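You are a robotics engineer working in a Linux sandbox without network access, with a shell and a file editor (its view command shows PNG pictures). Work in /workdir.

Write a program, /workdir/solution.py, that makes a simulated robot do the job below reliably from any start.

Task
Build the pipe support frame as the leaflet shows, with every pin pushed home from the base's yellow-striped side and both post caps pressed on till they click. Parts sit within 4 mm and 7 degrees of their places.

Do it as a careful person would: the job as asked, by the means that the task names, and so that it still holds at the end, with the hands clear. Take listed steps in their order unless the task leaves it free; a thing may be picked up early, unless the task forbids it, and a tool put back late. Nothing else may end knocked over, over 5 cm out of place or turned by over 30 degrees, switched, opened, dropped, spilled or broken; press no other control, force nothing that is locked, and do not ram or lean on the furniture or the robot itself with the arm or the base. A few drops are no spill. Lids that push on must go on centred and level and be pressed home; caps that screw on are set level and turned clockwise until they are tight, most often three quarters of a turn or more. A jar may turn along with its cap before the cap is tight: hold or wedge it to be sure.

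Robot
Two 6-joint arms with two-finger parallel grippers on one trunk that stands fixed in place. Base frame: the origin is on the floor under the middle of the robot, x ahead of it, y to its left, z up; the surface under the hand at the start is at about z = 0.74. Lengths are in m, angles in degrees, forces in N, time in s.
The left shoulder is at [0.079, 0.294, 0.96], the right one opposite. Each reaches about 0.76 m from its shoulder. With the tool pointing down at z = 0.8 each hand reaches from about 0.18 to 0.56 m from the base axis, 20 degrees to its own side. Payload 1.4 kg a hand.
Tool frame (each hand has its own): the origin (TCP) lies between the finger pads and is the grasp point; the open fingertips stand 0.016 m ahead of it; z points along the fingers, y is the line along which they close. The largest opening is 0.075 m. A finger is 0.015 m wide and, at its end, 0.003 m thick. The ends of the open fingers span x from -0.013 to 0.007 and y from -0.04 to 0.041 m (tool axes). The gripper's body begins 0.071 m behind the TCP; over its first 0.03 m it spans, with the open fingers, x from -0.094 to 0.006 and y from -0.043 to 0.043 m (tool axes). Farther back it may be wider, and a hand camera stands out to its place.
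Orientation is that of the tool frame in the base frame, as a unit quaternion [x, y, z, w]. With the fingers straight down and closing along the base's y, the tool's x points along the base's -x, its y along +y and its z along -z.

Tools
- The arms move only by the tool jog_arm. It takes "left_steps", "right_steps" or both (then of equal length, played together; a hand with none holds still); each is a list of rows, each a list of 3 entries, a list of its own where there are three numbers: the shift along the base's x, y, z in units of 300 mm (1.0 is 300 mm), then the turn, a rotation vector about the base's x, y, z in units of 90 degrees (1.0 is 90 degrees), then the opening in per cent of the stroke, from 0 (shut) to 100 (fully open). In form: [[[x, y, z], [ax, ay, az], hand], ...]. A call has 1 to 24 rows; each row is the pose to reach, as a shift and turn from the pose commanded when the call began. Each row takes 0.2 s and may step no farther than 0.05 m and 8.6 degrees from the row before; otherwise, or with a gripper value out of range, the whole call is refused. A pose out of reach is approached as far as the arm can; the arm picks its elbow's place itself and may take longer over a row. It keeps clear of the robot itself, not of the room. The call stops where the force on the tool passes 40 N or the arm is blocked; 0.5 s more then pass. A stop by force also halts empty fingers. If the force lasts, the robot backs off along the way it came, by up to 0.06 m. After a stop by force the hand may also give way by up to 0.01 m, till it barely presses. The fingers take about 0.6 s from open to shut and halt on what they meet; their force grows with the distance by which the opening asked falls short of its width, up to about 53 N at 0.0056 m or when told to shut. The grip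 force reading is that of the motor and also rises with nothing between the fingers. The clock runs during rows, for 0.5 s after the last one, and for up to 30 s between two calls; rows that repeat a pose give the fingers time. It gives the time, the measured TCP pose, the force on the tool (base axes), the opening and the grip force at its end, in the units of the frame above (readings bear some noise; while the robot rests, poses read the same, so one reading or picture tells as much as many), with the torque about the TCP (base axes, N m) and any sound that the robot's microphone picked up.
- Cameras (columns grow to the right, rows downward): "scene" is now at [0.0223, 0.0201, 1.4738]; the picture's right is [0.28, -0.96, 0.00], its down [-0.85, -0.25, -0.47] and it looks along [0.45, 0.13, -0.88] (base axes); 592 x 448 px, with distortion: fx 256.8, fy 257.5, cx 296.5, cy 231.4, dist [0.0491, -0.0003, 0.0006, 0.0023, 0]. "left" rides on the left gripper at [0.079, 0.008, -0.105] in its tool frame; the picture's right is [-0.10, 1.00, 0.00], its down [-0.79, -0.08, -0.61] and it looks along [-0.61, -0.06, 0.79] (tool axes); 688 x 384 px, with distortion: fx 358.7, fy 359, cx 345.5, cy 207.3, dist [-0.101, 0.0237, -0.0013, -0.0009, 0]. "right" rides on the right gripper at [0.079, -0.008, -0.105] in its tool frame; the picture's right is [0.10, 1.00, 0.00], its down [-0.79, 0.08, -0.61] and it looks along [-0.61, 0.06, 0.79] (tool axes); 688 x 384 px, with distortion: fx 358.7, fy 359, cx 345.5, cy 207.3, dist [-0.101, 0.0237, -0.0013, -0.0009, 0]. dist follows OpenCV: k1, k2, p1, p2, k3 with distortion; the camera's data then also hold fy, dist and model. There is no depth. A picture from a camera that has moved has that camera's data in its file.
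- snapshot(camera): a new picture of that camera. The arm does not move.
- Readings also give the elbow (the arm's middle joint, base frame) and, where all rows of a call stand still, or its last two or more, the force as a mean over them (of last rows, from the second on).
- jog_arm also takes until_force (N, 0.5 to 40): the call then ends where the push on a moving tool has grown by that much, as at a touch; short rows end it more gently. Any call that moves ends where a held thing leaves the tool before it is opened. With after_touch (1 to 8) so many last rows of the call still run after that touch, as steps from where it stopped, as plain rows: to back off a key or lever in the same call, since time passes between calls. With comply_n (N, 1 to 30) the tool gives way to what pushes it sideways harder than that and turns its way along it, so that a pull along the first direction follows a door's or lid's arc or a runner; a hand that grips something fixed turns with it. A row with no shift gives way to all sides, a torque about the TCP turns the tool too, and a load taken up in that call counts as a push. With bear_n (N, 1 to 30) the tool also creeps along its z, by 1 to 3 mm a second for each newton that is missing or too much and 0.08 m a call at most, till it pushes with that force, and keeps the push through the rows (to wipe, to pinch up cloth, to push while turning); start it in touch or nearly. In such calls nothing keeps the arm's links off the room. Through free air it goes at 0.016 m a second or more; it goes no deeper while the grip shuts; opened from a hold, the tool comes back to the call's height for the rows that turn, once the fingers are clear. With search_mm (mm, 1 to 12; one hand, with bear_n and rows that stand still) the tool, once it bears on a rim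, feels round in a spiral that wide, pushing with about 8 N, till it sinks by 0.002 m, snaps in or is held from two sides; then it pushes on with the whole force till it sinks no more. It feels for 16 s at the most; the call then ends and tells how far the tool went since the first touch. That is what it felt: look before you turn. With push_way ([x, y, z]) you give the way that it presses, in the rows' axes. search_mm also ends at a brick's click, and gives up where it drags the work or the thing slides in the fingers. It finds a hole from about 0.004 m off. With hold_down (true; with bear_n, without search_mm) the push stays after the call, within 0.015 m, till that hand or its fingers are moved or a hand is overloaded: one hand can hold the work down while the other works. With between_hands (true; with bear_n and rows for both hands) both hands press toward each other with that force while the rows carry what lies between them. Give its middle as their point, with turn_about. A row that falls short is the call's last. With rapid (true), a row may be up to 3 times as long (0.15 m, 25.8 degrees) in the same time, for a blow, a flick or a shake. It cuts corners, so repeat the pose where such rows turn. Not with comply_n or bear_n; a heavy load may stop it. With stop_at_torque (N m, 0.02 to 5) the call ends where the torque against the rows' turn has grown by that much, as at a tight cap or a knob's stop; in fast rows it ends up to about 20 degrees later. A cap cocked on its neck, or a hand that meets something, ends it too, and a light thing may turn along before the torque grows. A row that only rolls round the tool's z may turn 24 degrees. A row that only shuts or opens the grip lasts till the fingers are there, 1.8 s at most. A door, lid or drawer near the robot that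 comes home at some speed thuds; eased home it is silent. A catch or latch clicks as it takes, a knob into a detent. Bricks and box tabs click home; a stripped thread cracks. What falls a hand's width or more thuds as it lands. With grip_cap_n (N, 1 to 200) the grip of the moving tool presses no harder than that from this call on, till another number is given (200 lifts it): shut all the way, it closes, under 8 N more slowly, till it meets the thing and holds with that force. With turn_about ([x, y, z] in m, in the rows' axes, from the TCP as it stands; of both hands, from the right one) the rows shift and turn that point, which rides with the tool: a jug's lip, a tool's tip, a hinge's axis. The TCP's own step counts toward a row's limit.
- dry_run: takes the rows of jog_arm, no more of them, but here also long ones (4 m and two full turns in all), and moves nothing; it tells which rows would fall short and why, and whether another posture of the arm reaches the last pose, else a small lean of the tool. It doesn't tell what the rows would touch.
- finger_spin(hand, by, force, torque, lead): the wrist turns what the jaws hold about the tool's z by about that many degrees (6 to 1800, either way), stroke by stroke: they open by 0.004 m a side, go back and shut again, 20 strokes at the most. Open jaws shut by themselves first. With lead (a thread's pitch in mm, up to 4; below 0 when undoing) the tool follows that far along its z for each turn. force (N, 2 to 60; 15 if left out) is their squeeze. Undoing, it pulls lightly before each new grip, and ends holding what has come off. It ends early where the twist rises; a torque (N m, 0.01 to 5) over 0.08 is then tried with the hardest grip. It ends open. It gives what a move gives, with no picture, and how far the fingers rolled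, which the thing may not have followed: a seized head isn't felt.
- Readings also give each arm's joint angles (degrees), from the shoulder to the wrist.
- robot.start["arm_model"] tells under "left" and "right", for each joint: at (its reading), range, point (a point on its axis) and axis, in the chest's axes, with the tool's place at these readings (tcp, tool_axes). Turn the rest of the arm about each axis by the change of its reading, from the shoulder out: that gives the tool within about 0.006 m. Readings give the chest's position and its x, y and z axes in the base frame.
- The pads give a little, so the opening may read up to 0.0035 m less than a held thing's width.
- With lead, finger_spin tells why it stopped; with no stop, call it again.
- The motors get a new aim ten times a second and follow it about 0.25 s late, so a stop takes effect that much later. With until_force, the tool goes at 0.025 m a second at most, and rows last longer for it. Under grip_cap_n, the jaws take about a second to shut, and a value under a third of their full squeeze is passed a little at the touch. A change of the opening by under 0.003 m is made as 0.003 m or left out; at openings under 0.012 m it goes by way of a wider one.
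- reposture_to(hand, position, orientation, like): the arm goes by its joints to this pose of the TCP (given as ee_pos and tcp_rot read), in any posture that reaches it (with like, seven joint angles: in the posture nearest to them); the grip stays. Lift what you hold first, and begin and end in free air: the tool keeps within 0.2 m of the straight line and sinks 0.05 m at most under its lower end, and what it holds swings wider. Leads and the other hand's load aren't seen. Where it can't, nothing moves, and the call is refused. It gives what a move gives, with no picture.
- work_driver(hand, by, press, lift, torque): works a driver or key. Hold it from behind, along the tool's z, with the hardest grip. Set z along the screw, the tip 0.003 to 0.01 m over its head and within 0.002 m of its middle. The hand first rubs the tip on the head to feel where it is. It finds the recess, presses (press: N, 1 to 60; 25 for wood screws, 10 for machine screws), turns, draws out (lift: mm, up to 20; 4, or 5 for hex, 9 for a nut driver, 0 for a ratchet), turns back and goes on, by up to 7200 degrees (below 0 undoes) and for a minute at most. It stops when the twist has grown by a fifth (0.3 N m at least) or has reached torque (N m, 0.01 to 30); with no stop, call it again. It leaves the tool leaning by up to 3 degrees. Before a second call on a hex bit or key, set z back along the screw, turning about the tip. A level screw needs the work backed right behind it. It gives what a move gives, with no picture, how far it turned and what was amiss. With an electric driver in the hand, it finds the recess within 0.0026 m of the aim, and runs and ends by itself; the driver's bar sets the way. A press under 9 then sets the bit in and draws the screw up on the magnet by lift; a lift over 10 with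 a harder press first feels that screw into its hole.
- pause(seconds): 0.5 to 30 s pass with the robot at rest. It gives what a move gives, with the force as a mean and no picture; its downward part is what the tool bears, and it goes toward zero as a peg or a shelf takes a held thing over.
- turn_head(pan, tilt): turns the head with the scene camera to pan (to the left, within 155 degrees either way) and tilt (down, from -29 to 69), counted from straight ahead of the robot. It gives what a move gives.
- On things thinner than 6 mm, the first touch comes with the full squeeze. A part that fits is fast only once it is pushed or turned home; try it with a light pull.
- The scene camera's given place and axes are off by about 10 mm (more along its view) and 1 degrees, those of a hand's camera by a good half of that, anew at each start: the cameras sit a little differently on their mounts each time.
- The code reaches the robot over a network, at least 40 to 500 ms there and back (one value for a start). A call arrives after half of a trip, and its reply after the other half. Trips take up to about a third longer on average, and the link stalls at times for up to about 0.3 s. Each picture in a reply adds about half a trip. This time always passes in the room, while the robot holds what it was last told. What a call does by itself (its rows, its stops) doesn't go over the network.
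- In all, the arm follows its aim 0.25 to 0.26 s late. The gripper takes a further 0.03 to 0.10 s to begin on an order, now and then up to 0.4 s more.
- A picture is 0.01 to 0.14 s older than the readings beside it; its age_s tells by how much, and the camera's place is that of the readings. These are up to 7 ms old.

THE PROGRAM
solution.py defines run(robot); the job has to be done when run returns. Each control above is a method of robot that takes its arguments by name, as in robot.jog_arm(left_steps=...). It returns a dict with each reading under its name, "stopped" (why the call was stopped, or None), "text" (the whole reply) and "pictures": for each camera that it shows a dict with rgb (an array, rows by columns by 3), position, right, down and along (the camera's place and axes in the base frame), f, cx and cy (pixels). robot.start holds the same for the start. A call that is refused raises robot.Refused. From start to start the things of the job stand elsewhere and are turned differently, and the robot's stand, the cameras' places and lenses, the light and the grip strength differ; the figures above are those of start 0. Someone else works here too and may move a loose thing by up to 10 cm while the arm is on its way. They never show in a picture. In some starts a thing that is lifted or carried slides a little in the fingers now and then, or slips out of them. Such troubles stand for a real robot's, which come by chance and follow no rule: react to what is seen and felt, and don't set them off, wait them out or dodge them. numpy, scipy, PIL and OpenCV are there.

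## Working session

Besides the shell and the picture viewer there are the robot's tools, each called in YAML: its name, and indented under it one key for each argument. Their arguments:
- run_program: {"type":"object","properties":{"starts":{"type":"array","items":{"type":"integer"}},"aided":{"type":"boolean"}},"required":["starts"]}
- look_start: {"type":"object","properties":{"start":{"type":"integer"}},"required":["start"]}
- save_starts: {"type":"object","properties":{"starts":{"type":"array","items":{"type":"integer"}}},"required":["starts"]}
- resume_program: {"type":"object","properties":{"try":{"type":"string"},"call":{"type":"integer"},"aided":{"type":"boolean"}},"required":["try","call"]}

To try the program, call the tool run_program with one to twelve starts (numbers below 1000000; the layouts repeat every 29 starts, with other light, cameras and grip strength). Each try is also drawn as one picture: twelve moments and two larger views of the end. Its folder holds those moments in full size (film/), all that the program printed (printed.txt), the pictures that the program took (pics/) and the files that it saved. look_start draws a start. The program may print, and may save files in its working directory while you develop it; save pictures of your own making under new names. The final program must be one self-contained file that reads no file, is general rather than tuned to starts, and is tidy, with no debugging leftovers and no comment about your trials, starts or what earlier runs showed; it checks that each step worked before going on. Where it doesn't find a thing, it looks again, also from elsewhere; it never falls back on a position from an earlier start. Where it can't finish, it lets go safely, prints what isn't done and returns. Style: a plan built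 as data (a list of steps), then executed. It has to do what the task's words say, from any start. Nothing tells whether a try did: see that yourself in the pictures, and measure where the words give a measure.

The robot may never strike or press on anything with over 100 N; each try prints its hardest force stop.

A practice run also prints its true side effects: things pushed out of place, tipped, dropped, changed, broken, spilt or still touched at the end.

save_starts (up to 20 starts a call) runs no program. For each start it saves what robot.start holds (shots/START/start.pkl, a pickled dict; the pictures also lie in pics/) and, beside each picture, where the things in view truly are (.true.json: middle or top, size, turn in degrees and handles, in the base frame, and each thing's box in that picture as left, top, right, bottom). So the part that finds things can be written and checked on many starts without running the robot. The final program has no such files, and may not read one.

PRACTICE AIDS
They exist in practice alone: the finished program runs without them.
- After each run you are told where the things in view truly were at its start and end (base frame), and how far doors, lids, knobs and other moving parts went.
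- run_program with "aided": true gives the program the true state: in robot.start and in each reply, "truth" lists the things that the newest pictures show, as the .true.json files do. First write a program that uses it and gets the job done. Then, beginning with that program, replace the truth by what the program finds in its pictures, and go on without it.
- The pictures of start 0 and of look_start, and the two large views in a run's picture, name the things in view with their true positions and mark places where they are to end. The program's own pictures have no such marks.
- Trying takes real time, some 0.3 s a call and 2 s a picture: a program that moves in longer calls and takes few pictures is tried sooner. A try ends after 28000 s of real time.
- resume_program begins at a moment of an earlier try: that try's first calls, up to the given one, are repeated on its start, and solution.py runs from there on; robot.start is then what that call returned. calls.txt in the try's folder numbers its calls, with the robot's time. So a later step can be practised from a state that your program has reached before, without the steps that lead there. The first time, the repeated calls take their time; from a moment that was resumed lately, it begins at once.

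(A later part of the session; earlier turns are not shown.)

```bash
cd /workdir && cat src/70_handle.py
```

```text
# ---------------------------------------------------------------- taking parts up and putting them down

ON_TABLE = spread((1, 1, 0.2), (0.05, 0.05, 1))
NUDGED = spread((25, 25, 0.3), (0.05, 0.05, 12))
GRIPPED = spread((1, 0.4, 1), (0.6, 1.2, 0.6))
SLID = spread((5, 0.5, 5), (1, 7, 1))
LIFTS = np.array([shift(z=z) for z in (0.02, 0.012, 0.005)])
NEAR_STAND = 0.24
DRAGS = np.array([shift(x) for x in (0.036, 0.026, 0.016)])


@dataclass
class Grasp:
    """A way to take a part: the indices are those of pick_costs."""
    cost: float
    arm: Arm
    part: Thing
    cants: np.ndarray
    hold: int
    twin: int
    cant: int
    way: int


def usual_cants(part):
    return CANTS[:1] if part.kind == "pin" else CANTS


class Handler:
    def __init__(self, bench):
        self.bench, self.belief = bench, bench.belief
        self.work_area = []

    def picks(self, arm, part, place, chosen, cants, but=()):
        """pick_costs for a part, were it to lie at place and some things not there. Holds that have failed cost more."""
        obstacles = self.bench.obstacles(arm, [part, *but], [(place, part.shape.bulk)], arms=False)
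        grips = GRIPS[part.kind]
        costs, tools = pick_costs(arm, grips, place, obstacles, chosen, cants), grips.twins @ grips.holds[:, None]
        for tool in (tool for hand, tool in part.tried if hand is arm):
            costs += 2 * np.exp(-(((tools - tool) * [2, 2, 2, 40]) ** 2).sum(axis=(2, 3)))[..., None, None]
        return costs

    def choose(self, part, later=None, place=None, but=(), steep=False):
        """The cheapest grasp of a part, given what each arm's holds cost later on, or None."""
        grasps, own = [], GRIPS[part.kind].costs
        place, cants = self.bench.place(part) if place is None else place, STEEP_CANTS if steep else usual_cants(part)
        for arm, costs in (later or dict.fromkeys(self.bench.arms, 0 * own)).items():
            if np.isfinite(costs).any():
                total = self.picks(arm, part, place, np.isfinite(costs), cants, but) + (costs + own)[:, None, None, None]
                grasps.append(Grasp(total.min(), arm, part, cants, *np.unravel_index(total.argmin(), total.shape)))
        return min((grasp for grasp in grasps if np.isfinite(grasp.cost)), key=lambda grasp: grasp.cost, default=None)

    def approach(self, grasp):
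        """The tool's poses from the grasp outwards."""
        grips = GRIPS[grasp.part.kind]
        sweeps = pick_sweeps(self.bench.place(grasp.part), grips.holds[[grasp.hold]], grips.twins, grasp.cants)
        return sweeps[0, grasp.twin, grasp.cant, grasp.way]

    def confirm(self, arm, part):
        """Measures a part that is about to be taken, and makes sure that it still lies as the grasp was planned."""
        before = self.bench.place(part)
        self.belief.loosen(part, in_axes(before, ON_TABLE))
        if not self.bench.look(arm, part, in_axes(before, NUDGED / (16 if part.kind == "pin" else 1))):
            part.credit = -1
            raise Setback(f"a {part.kind} isn't where it was")
        distance, angle = gap(before, self.bench.place(part))
        if distance > 0.01 or angle > 8:
            part.tried = []
            raise Setback(f"a {part.kind} has moved")

    def close_on(self, grasp):
        """Shuts the fingers on a part; gives by what step the pads are off their aim."""
        arm, part, grips = grasp.arm, grasp.part, GRIPS[grasp.part.kind]
        self.bench.other(arm).park()
        part.tried.append((arm, grips.twins[grasp.twin] @ grips.holds[grasp.hold]))
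        arm.opening = STROKE
        if arm.room(self.bench.obstacles(arm), arm.solve(self.approach(grasp)[3:]))[0] < 8 * MM:
            arm.set_grip(grips.widths[grasp.hold] + PLAY)
        arm.travel(self.approach(grasp)[3])
        self.confirm(arm, part)
        arm.opening = grips.widths[grasp.hold] + PLAY
        arm.glide(self.approach(grasp)[3])
        arm.glide(self.approach(grasp)[2])
        self.bench.measure(self.bench.snap(arm), part)
        arm.glide(self.approach(grasp)[1])
        arm.settle(self.approach(grasp)[0], 0.8)
        off = step_between(self.approach(grasp)[0] @ pose(PAD), arm.tool @ pose(PAD))
        if np.linalg.norm(off[:3]) > 4 * MM:
            raise Setback(f"something keeps the fingers off a {part.kind}")
        arm.set_grip(0, touching=True)
        return off

    def take(self, grasp):
        """Grips a part and lifts it."""
        arm, part, grips = grasp.arm, grasp.part, GRIPS[grasp.part.kind]
        off = self.close_on(grasp)
        if abs(arm.width - grips.widths[grasp.hold]) > 5:
            raise Setback(f"the {part.kind} isn't between the fingers")
        hold = nudge(grips.holds[grasp.hold] @ pose(PAD), off * [1, 0, 1, 0, 1, 0]) @ pose(-PAD)
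        self.bench.put(part, arm, inverse(hold), spread(0, 0))
        self.loosen_load(arm, GRIPPED * (4 if grasp.cant else 1))
        for lifted in LIFTS @ arm.tool:
            if joint_slack(arm.solve(lifted)) > 1:
                arm.glide(lifted, 5)
                break
        arm.withdraw()
        self.check_load(arm, [self.bench.snap(arm)])
        part.tried.pop()

    def about_pads(self, arm, cov):
        """A covariance of the load's pose in the fingers, given in tool axes about the pads, in the load's axes."""
        to_load = adjoint(inverse(self.belief.means[arm.load]) @ pose(PAD))
        return to_load @ cov @ to_load.T

    def loosen_load(self, arm, cov):
        self.belief.loosen(arm.load, self.about_pads(arm, cov))

    def check_load(self, arm, pictures):
        """Measures how the load sits in the fingers, where it may have slid; gives whether it sits as it did."""
        if arm.width < 8:
            raise Setback(f"the {arm.load.kind} has slipped out")
        self.loosen_load(arm, SLID / 400)
        slid = self.bench.follow(pictures, arm.load, self.about_pads(arm, SLID))
        return any([self.bench.measure(picture, arm.load) for picture in pictures]) and not slid

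    def spots(self, part, rest, avoid):
        """Free places for a part to rest in, by spot and turn; the spots nearest to it come first."""
        here = self.bench.place(part)[:3, 3]
        grid = np.array([(x, y, TABLE) for x in np.arange(0.21, 0.64, 0.02) for y in np.arange(-0.6, 0.6, 0.02)])
        grid = grid[np.argsort(np.linalg.norm(grid - here, axis=1))]
        places = shifts(grid)[:, None] @ np.array(turns_about(EZ, 8)) @ rest
        others = self.bench.bodies(thing for thing in self.bench.things if thing is not part)
        obstacles = Obstacles([(shift(0.03, 0, -0.05), ROOM[:1]), *self.bench.keep_out, *others, *avoid])
        corners = np.vstack([list(itertools.product(*limits)) for limits in part.shape.bulk])
        flat = places.reshape(-1, 4, 4)
        free = self.bench.table_room(corners @ np.swapaxes(flat[:, :3, :3], 1, 2) + flat[:, None, :3, 3]).min(axis=1) > 0.012
        free[free] = obstacles.room([(flat[free], part.shape.skin, 0)]) > 0.022
        found, free = [], free.reshape(places.shape[:2])
        for i in np.flatnonzero(free.any(axis=1)):
            if all(np.linalg.norm(grid[i] - grid[j]) > 0.055 or (free[i] & ~free[j]).any() for j in found):
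                found.append(i)
        return [places[i][free[i]] for i in found]

    def set_down(self, arm, place):
        """Puts the load down on the table."""
        part = arm.load
        arm.travel(shift(z=HOVER + 0.008) @ place @ inverse(self.belief.means[part]))
        self.check_load(arm, [self.bench.snap(arm)])
        goal = place @ inverse(self.belief.means[part])
        arm.glide(shift(z=0.008) @ goal)
        arm.probe(goal, -EZ, np.arange(4, -16, -2.5) * MM, [PAD])
        arm.set_grip(arm.width + 12)
        self.bench.put(part, None, place, in_axes(place, 4 * ON_TABLE))
        arm.withdraw()
        arm.set_grip(STROKE)
        self.bench.look(arm, part, in_axes(place, NUDGED / 9))

    def move(self, part, rests, suits=None, avoid=()):
        """Moves a part to the nearest free place that suits(place); gives whether there is one that a hand can do."""
        grips, here = GRIPS[part.kind], self.bench.place(part)
        picks = {arm: self.picks(arm, part, here, grips.every, usual_cants(part)).min(axis=(1, 2, 3)) + grips.costs
                 for arm in self.bench.arms}
        arms = sorted((arm for arm in picks if np.isfinite(picks[arm].min())), key=lambda arm: picks[arm].min())
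        for rest, more, arm in itertools.product(rests, (self.work_area, []), arms):
            obstacles = self.bench.obstacles(arm, [part], arms=False)
            for places in self.spots(part, rest, [*avoid, *more])[:40]:
                later = put_costs(arm, grips, places, -EZ, 0, obstacles, picks[arm] < picks[arm].min() + 5)
                totals = (later + picks[arm][:, None]).min(axis=0)
                for i in np.argsort(totals)[:4]:
                    if np.isfinite(totals[i]) and (suits is None or suits(places[i])):
                        self.take(self.choose(part, {arm: later[:, i]}))
                        self.set_down(arm, places[i])
                        return True
        return False

    def drag_out(self, part):
        """Drags a part that lies too close to the robot's stand away from it; gives whether a hand can."""
        grasp, place = self.choose(part, steep=True), self.bench.place(part)
        if not grasp:
            return False
        arm, opening = grasp.arm, GRIPS[part.kind].widths[grasp.hold] + PLAY
        obstacles = self.bench.obstacles(arm, [part], arms=False)
        free = obstacles.room([(DRAGS @ shift(z=0.008) @ place, part.shape.skin, 0)]) > 0.007
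        free &= np.isfinite(arm.rate(DRAGS[:, None] @ self.approach(grasp), obstacles, opening))
        if free.any():
            self.close_on(grasp)
            step = DRAGS[free][0]
            arm.glide(step @ arm.tool, 4, touching=True)
            arm.set_grip(opening)
            self.bench.put(part, None, step @ self.bench.place(part), in_axes(place, 9 * ON_TABLE))
            arm.withdraw()
            self.bench.look(arm, part, in_axes(place, NUDGED / 9))
        return free.any()

    def free(self, part):
        """Makes a part that no hand can take free to be taken; gives whether there was anything to do."""
        others = [other for other in self.bench.things if other.loose and other is not part]
        place = self.bench.place(part)
        if self.choose(part):
            return False
        grasp, room = self.choose(part, but=others), []
        if not grasp and place[0, 3] < NEAR_STAND:
            if self.drag_out(part):
                return True
            grasp, room = self.choose(part, but=others, steep=True), [(DRAGS[0] @ place, part.shape.bulk)]
        room = room + grasp.arm.swept(self.approach(grasp)) if grasp else []
        in_the_way = sorted(set(self.bench.loose_in(room)) - {part}, key=lambda other: gap(self.bench.place(other), place)[0])
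        return any(self.move(other, RESTS[other.kind][:2], avoid=room) for other in in_the_way)

    def clear(self, bodies, but=()):
        """Moves the loose parts, but for some, out of some boxes."""
        for _ in range(12):
            in_the_way = [part for part in self.bench.loose_in(bodies) if part not in but]
            if not in_the_way:
                return
            in_the_way.sort(key=lambda part: -np.ptp(part.shape.skin, axis=0).max())
            if not any(self.move(part, RESTS[part.kind][:2], avoid=bodies) for part in in_the_way):
                if not any(self.free(part) for part in in_the_way):
                    break
        raise Setback(f"a {in_the_way[0].kind} can't be moved out of the way")

    def lay_anew(self, parts, later):
        """Lays one of some parts so that a hold suits both there and later on, or else turns it or frees it."""
        rests = RESTS[parts[0].kind]
        if not (any(self.move(part, rests, lambda place: self.choose(part, later, place)) for part in parts)
                or any(self.move(part, rests, lambda place: gap(place, self.bench.place(part))[1] > 80) for part in parts)
                or any(self.free(part) for part in parts)):
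            raise Setback(f"no {parts[0].kind} can be taken")

    def unload(self, arm):
        """Puts down what the hand holds, in any way that it can rest."""
        part, hold = arm.load, inverse(self.belief.means[arm.load])
        obstacles = self.bench.obstacles(arm)
        for rest, avoid in itertools.product(RESTS[part.kind], (self.work_area, [])):
            for places in self.spots(part, rest, avoid):
                places = (places[:, None] @ GRIPS[part.kind].twins).reshape(-1, 4, 4)
                costs = arm.rate(put_sweeps(places, -EZ, 0, hold[None])[0], obstacles, arm.width + 10, least=0)
                if np.isfinite(costs.min()):
                    return self.set_down(arm, places[costs.argmin()])
        raise Setback(f"no place to put the {part.kind} down")
```

```bash
cd /workdir && cat src/78_build.py src/85_plan.py
```

```text
# ---------------------------------------------------------------- building the frame

@dataclass
class Fitting:
    """How a kind of part goes into its place. Lengths are in mm."""
    noses: list         # the points that go in first
    sure: float         # the doubt about them that will do for a try
    pitch: float        # between the spots that are tried when they miss
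    enough: float       # how far short of home the part may be let go
    home: float         # how far short of home it may seem to be
    seated: np.ndarray  # how it may lie in its place
    forces: tuple       # the presses (N) that are tried in turn to bring it home


FITTINGS = {
    "post": Fitting([(0, 0, 0)], 1.3, 4, 7, 2.5, spread((0.7, 0.7, 2), (0.8, 0.8, 1.5)), (4, 8)),
    "pin": Fitting([(PIN_TIP, 0, 0)], 0.8, 3, 12, 1.5, spread((3, 0.7, 0.7), (0.1, 1.5, 1.5)), (4, 8, 12)),
    "bar": Fitting([(-POST_X, 0, 0), (POST_X, 0, 0)], 0.5, 1.5, 7, 2, spread((1, 1, 2), (2, 0.7, 0.5)), (4, 8)),
    "cradle": Fitting([(0, 0, 0)], 0.8, 3, 6, 2, spread((1.5, 1, 2), (2, 1, 2)), (4, 8)),
    "cap": Fitting([(0, 0, 0)], 0.6, 1.8, 5.5, 3, spread((1, 1, 2), (2, 2, 2)), (30, 34, 36)),
}
SHOVED = spread((1.5, 1.5, 0.01), (0.01, 0.01, 0.7))
ROCKED = spread((0.2, 0.2, 0.01), (0.3, 0.3, 0.3))
SITES = [(x, y, skew) for x in (0.445, 0.46, 0.43) for y, skew in ((0.03, 8), (0, 8), (0.045, 0), (-0.03, 8), (0.02, 18))]
EASY = 20
AROUND = [radius * np.array([np.cos(a * DEG), np.sin(a * DEG)])
          for radius, first in ((1, 0), (1.75, 30)) for a in first + np.array([0, 180, 60, 240, 120, 300])]


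class Builder(Handler):
    def __init__(self, bench, slots):
        super().__init__(bench)
        self.slots = slots

    @property
    def base(self):
        return self.bench.of_kind("base")[0]

    def goal(self, slot):
        """Where the slot truly is, going by the parts that lead to it."""
        place = slot.place
        leaders = [self.belief.means[leader.part] for leader in slot.led_by]
        if len(leaders) == 1:
            place = leaders[0] @ inverse(slot.led_by[0].place) @ place
        elif leaders:
            left, right = (apply(leader, POST_LENGTH * MM * EZ) for leader in leaders)
            turn = np.arctan2(*(right - left)[1::-1])
            place = pose((*(left + right)[:2] / 2, place[2, 3]), EZ * turn)
        return self.bench.place(self.base) @ place

    def way(self, slot):
        return self.bench.place(self.base)[:3, :3] @ slot.way

    def leaders(self, slot):
        return [leader.part for leader in slot.led_by] or [self.base]

    # ------------------------------------------------------------ getting ready

    def ease(self, place):
        """What the hardest places would cost the hands with the base standing at place; inf if one is out of reach."""
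        loose = [thing for thing in self.bench.things if thing.loose]
        standing, total = [(place, self.base.shape.bulk)], 0
        if self.bench.gap_to_fixtures(self.base, place) < 0.01:
            return np.inf
        for slot in self.slots:
            goal, grips = place @ slot.place, GRIPS[slot.kind]
            if slot.kind != "cap" and np.isfinite(total):
                obstacles = self.bench.obstacles(but=[self.base, *loose], more=standing)
                total += min((put_costs(arm, grips, goal @ grips.twins, place[:3, :3] @ slot.way, slot.travel, obstacles,
                                        grips.costs < 1.8) + grips.costs[:, None]).min() for arm in self.bench.arms)
            standing.append((goal, SHAPES[slot.kind].bulk))
        return total

    def choose_site(self):
        """The pose (x, y, yaw) in which the frame is best built: the base's own, if that will do."""
        place = self.bench.place(self.base)
        here = np.array([*place[:2, 3], heading(place)])
        if abs(wrap(here[2] + 90)) < 30 and self.ease(place) < EASY:
            return here
        middle = np.mean([self.bench.place(rack)[1, 3] for rack in self.bench.of_kind("rack")])
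        side, rated = np.sign(middle), []
        for x, y, skew in SITES:
            site = np.array([x, middle + side * y, -90 - side * skew])
            rated.append((self.ease(flat_pose(*site)), site))
            if rated[-1][0] < EASY:
                break
        cost, site = min(rated, key=lambda pair: pair[0])
        if np.isinf(cost):
            raise Setback("there is no room to build")
        return site

    def set_up_base(self):
        """Brings the base's striped side round to the robot, with free room about it."""
        site = self.choose_site()
        mover, self.work_area = Mover(self.bench, self.base), [(flat_pose(*site), WORK_AREA)]
        hauls = mover.plan(site) if gap(self.bench.place(self.base), flat_pose(*site))[0] > MM else []
        if hauls:
            self.clear(mover.swept(hauls))
        for haul in hauls:
            mover.haul(haul)
        distance, angle = gap(self.bench.place(self.base), flat_pose(*site))
        if distance > 0.012 or angle > 5:
            raise Setback("the base hasn't reached its place")

    # ------------------------------------------------------------ bringing a part

    def costs_at(self, slot, but):
        """What each arm's holds cost if they are to bring a part into the slot, by hold and twin."""
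        grips = GRIPS[slot.kind]
        return {arm: put_costs(arm, grips, self.goal(slot) @ grips.twins, self.way(slot), slot.travel,
                               self.bench.obstacles(arm, but, arms=False), grips.every) for arm in self.bench.arms}

    def best_grasp(self, slot, parts, costs, but=()):
        later = {arm: cost.min(axis=1) for arm, cost in costs.items()}
        grasps = filter(None, (self.choose(part, later, but=but) for part in parts))
        return min(grasps, key=lambda g: g.cost + 3 * gap(self.bench.place(g.part), self.goal(slot))[0], default=None)

    def room_for(self, slot, arm, hold, costs):
        """The boxes that the hand and its load pass through at the slot."""
        grips = GRIPS[slot.kind]
        goal = self.goal(slot) @ grips.twins[costs[arm][hold].argmin()]
        tools = put_sweeps(goal[None], self.way(slot), slot.travel, grips.holds[[hold]])[0, 0]
        return arm.swept(tools) + [(tool @ inverse(grips.holds[hold]), SHAPES[slot.kind].bulk) for tool in tools]

    def fetch(self, slot):
        """Takes up a part for the slot; gives the arm that holds it. If need be it makes room, or lays the part anew."""
        for _ in range(6):
            parts = [part for part in self.bench.of_kind(slot.kind) if part.loose]
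            if not parts:
                raise Setback(f"no {slot.kind} is to be seen")
            costs = self.costs_at(slot, parts)
            if grasp := self.best_grasp(slot, parts, costs):
                self.take(grasp)
                return grasp.arm
            others = [part for part in self.bench.things if part.loose and part.kind != slot.kind]
            ideal = self.costs_at(slot, parts + others)
            if grasp := self.best_grasp(slot, parts, ideal, others):
                room = self.room_for(slot, grasp.arm, grasp.hold, ideal) + grasp.arm.swept(self.approach(grasp))
                self.clear(room, parts)
            else:
                self.lay_anew(parts, {arm: cost.min(axis=1) for arm, cost in ideal.items()})
        raise Setback(f"no {slot.kind} can be taken")

    def tool_for(self, arm, slot, twin, short):
        """The tool's pose with its load short of home by so many m."""
        return pose(-self.way(slot) * short) @ self.goal(slot) @ twin @ inverse(self.belief.means[arm.load])

    def best_twin(self, arm, slot):
        twins, hold = GRIPS[slot.kind].twins, inverse(self.belief.means[arm.load])
        sweeps = put_sweeps(self.goal(slot) @ twins, self.way(slot), slot.travel, hold[None])[0]
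        cost = arm.rate(sweeps, self.bench.obstacles(arm, arms=False), arm.width + 8, least=0)
        if np.isinf(cost.min()):
            raise Setback(f"the {slot.kind} sits badly in the fingers")
        return twins[(cost + 0.3 * np.abs(sweeps[:, 0, 2, 1])).argmin()]

    # ------------------------------------------------------------ putting it in

    def misfits(self, arm, slot):
        """For each nose of the load, the guess of how it stands to the nearest part that it is to meet."""
        found = []
        for nose in FITTINGS[slot.kind].noses:
            here = self.bench.guess(arm.load) @ pose(np.array(nose) * MM)
            leader = min(self.leaders(slot), key=lambda part: gap(self.bench.place(part), here.mean)[0])
            there = self.bench.guess(leader)
            found.append((there @ (inverse(there.mean) @ here.mean)).inverse() @ here)
        return found

    def doubts_at_mouth(self, arm, slot):
        across = np.eye(6)
        along = self.bench.place(arm.load)[:3, :3].T @ self.way(slot)
        across[:3, :3] -= 0.7 * np.outer(along, along)
        return [size_of(across @ self.belief.doubt(guess) @ across.T) for guess in self.misfits(arm, slot)]

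    def watch(self, eyes, arm, slot):
        """A look at the load and at what it is to meet; gives whether the load sits as it did."""
        pictures = [self.bench.snap(eye) for eye in eyes]
        for picture in pictures:
            for thing in dict.fromkeys([self.base, *self.leaders(slot)]):
                self.bench.measure(picture, thing)
        return self.check_load(arm, pictures)

    def line_up(self, arm, slot, twin, wary):
        """Holds the load just before the slot's mouth, with the other hand's camera helping where need be."""
        helper, fitting = self.bench.other(arm), FITTINGS[slot.kind]
        wary |= not self.watch([arm], arm, slot)
        arm.settle(self.tool_for(arm, slot, twin, slot.travel + 9 * MM), 1.5)
        wary |= not self.watch([arm], arm, slot)
        for _ in range(2):
            doubts = self.doubts_at_mouth(arm, slot)
            if max(doubts) < fitting.sure * MM and not wary:
                break
            point = apply(self.bench.place(arm.load), np.array(fitting.noses[np.argmax(doubts)]) * MM)
            later = arm.bodies(arm.solve(self.tool_for(arm, slot, twin, 0)))
            view = self.bench.best_view(helper, point, [arm.load, *self.leaders(slot)], self.misfits(arm, slot), later)
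            if view is None:
                break
            helper.opening = STROKE
            helper.travel(view)
            wary = not self.watch([helper, arm], arm, slot)

    def feed(self, arm, slot):
        """Slides the load in, and tries a little aside or aslant where it is held up; gives how far short it stays."""
        fitting, way = FITTINGS[slot.kind], self.way(slot)
        twin = self.best_twin(arm, slot)
        arm.travel(self.tool_for(arm, slot, twin, slot.travel + HOVER))
        across = np.linalg.svd(way[None])[2][1:]
        mouth = slot.travel - np.arange(-0.5, 10, 2.5) * MM
        marks = np.r_[mouth[mouth > 0], beads(max(mouth[-1], 0), 0, 0.007)[1:], -np.arange(2, 8, 2) * MM]
        asides, slants, aside, slant = itertools.cycle(AROUND), itertools.cycle(AROUND), np.zeros(2), np.zeros(2)
        for attempt in range(len(AROUND) + 2):
            self.line_up(arm, slot, twin, attempt > 0)
            noses = apply(self.belief.means[arm.load], np.array(fitting.noses) * MM)
            pivot = pose(apply(self.tool_for(arm, slot, twin, slot.travel), noses.mean(axis=0)))
            change = pivot @ pose(aside @ across * fitting.pitch * MM, slant @ across * 2.5 * DEG) @ inverse(pivot)
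            goal, along = change @ self.tool_for(arm, slot, twin, 0), change[:3, :3] @ way
            arm.run_up(goal, along, slot.travel + 2.5 * MM)
            arm.retreat = pose(-along * (slot.travel + HOVER)) @ goal
            short = arm.probe(goal, along, marks, noses)
            if short < fitting.enough * MM:
                return short
            arm.back_out()
            self.loosen_load(arm, GRIPPED)
            for leader in slot.led_by:
                self.belief.loosen(leader.part, ROCKED)
            if attempt and short > slot.travel - 0.014:
                aside = next(asides)
            elif attempt:
                slant = next(slants)
        raise Setback(f"the {slot.kind} doesn't go in")

    def mount(self, slot):
        """Fills a slot and makes sure that the part is home."""
        if not slot.part:
            arm = self.fetch(slot)
            self.bench.clicked = False
            short = self.feed(arm, slot)
            self.bench.other(arm).park()
            arm.set_grip(arm.width + 9)
            slot.part, arm.retreat = arm.load, None
            place = inverse(self.bench.place(self.base)) @ self.goal(slot)
            self.bench.put(slot.part, self.base, pose(-slot.way * max(short, 0)) @ place, FITTINGS[slot.kind].seated)
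            self.belief.loosen(self.base, SHOVED)
            arm.withdraw()
        self.secure(slot)

    # ------------------------------------------------------------ making sure

    def inspect(self, slot):
        """Looks at the part in a slot; gives how far it is short of home, aside (both in mm), and turned (degrees)."""
        part, seated = slot.part, FITTINGS[slot.kind].seated
        point = self.bench.place(part)[:3, 3] + (0.12 * EZ if slot.kind == "post" else 0)
        near, far = sorted(self.bench.arms, key=lambda arm: np.linalg.norm(arm.tool[:3, 3] - point))
        for arm in (near, near, far, near):
            self.bench.other(arm).park()
            view = self.bench.best_view(arm, point, [part, self.base, *self.leaders(slot)], [self.belief[part]])
            if view is not None:
                arm.opening = STROKE
                arm.travel(view)
                if self.bench.look(arm, part, 6 * seated, dict.fromkeys([self.base, *self.leaders(slot)])):
                    off = step_between(self.goal(slot), self.bench.place(part))
                    way = slot.place[:3, :3].T @ slot.way
                    return -off[:3] @ way / MM, np.linalg.norm(np.cross(off[:3], way)) / MM, np.linalg.norm(off[3:]) / DEG
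        raise Setback(f"the {slot.name} isn't to be seen")

    def press(self, slot, force):
        """Pushes a part towards home with the fingertips, no harder than force."""
        part, pushes, way = slot.part, PUSHES[slot.kind], self.way(slot)
        place = self.bench.place(part)
        short = max((self.goal(slot) - place)[:3, 3] @ way, 0)
        homes = pose(way * short) @ place @ pushes.twins
        options = []
        for arm in self.bench.arms:
            costs = put_costs(arm, pushes, homes, way, short + 5 * MM, self.bench.obstacles(arm, [part], arms=False), pushes.every)
            costs += pushes.costs[:, None] + np.linalg.norm(arm.tool[:3, 3] - place[:3, 3])
            options.append((costs.min(), arm, *np.unravel_index(costs.argmin(), costs.shape)))
        cost, arm, hold, twin = min(options, key=lambda option: option[0])
        if np.isinf(cost):
            raise Setback(f"no finger reaches the {slot.name}")
        goal = homes[twin] @ pushes.holds[hold]
        self.bench.other(arm).park()
        arm.set_grip(pushes.widths[hold])
        arm.travel(pose(-way * (short + 5 * MM + HOVER)) @ goal)
        arm.retreat = arm.tool
        arm.run_up(goal, way, short + 5 * MM)
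        short = arm.probe(goal, way, np.arange(short + 2 * MM, -0.012, -2.5 * MM), [FINGERTIP])
        touch = pose(-way * short) @ goal
        for push in np.arange(4, 1.8 * force, 4):
            felt = arm.push(arm.lean(touch, apply(touch, FINGERTIP), push * way), way)
            if self.bench.clicked or min(push, felt) >= force or gap(arm.tool, touch)[0] > (4 + 0.35 * push) * MM:
                break
        arm.swing(arm.solve(touch), touching=True, rows=3)
        arm.back_out()
        self.bench.put(part, self.base, inverse(self.bench.place(self.base)) @ pose(-way * max(short, 0)) @ self.goal(slot),
                       FITTINGS[slot.kind].seated)
        self.belief.loosen(self.base, SHOVED)

    def secure(self, slot):
        """Inspects a part and presses it till it is home; one that sits wrong is left to be taken up again."""
        for force in (*FITTINGS[slot.kind].forces, None):
            short, aside, turned = self.inspect(slot)
            if slot.kind in ("cradle", "cap") and not self.bench.clicked and (aside > 2.8 or turned > 6 or short > 7):
                self.bench.put(slot.part, None, self.bench.place(slot.part), spread(1, 1))
                slot.part = None
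                raise Setback(f"the {slot.name} sits askew")
            if short < (FITTINGS[slot.kind].home if force else 3) and turned < 6 and (self.bench.clicked or slot.kind != "cap"):
                return
            if force:
                self.press(slot, force)
        raise Setback(f"the {slot.name} isn't home")

    def let_go(self):
        """Frees both hands, puts down what they hold, and parks them."""
        for arm in self.bench.arms:
            if arm.load and arm.width < 8:
                self.bench.lose(arm.load)
            if not arm.load and arm.opening < arm.width:
                arm.set_grip(arm.width + 12)
            if arm.retreat is not None:
                arm.back_out()
        for arm in sorted(self.bench.arms, key=lambda arm: bool(arm.load)):
            if arm.load:
                self.unload(arm)
            if not arm.parked:
                arm.withdraw()
                arm.park()


# ---------------------------------------------------------------- the plan

@dataclass
class Step:
    name: str
    action: object
    recovery: tuple     # what is done before each new try
    tries: int = 5


def make_plan(builder, surveyor):
    afresh = builder.let_go, surveyor.look_round
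    return [Step("find the parts", surveyor.first_look, ()),
            Step("calibrate the arms", surveyor.calibrate, (builder.let_go, surveyor.first_look)),
            Step("look at each part from close by", surveyor.look_closer, afresh),
            Step("set the base up with its striped side to the robot", builder.set_up_base, afresh, 8),
            *(Step(f"fit the {slot.name}", partial(builder.mount, slot), afresh) for slot in builder.slots),
            *(Step(f"check the {slot.name}", partial(builder.mount, slot), afresh) for slot in builder.slots
              if slot.kind in ("pin", "cradle")),
            Step("clear the hands", builder.let_go, ())]


def attempt(step, setbacks):
    """Carries a step out, starting afresh after each setback; gives whether it is done."""
    for count in range(step.tries):
        try:
            for action in (*(step.recovery if count else ()), step.action):
                action()
            return True
        except setbacks as why:
            print(f"{step.name}: {why}")
    return False


def run(robot):
    bench = Bench(robot)
    plan, setbacks = make_plan(Builder(bench, leaflet_slots()), Surveyor(bench)), (Setback, robot.Refused)
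    for index, step in enumerate(plan):
        if not attempt(step, setbacks):
            attempt(plan[-1], setbacks)
            print("Not done: " + "; ".join(step.name for step in plan[index:]))
            return
    print("The frame is built.")
```

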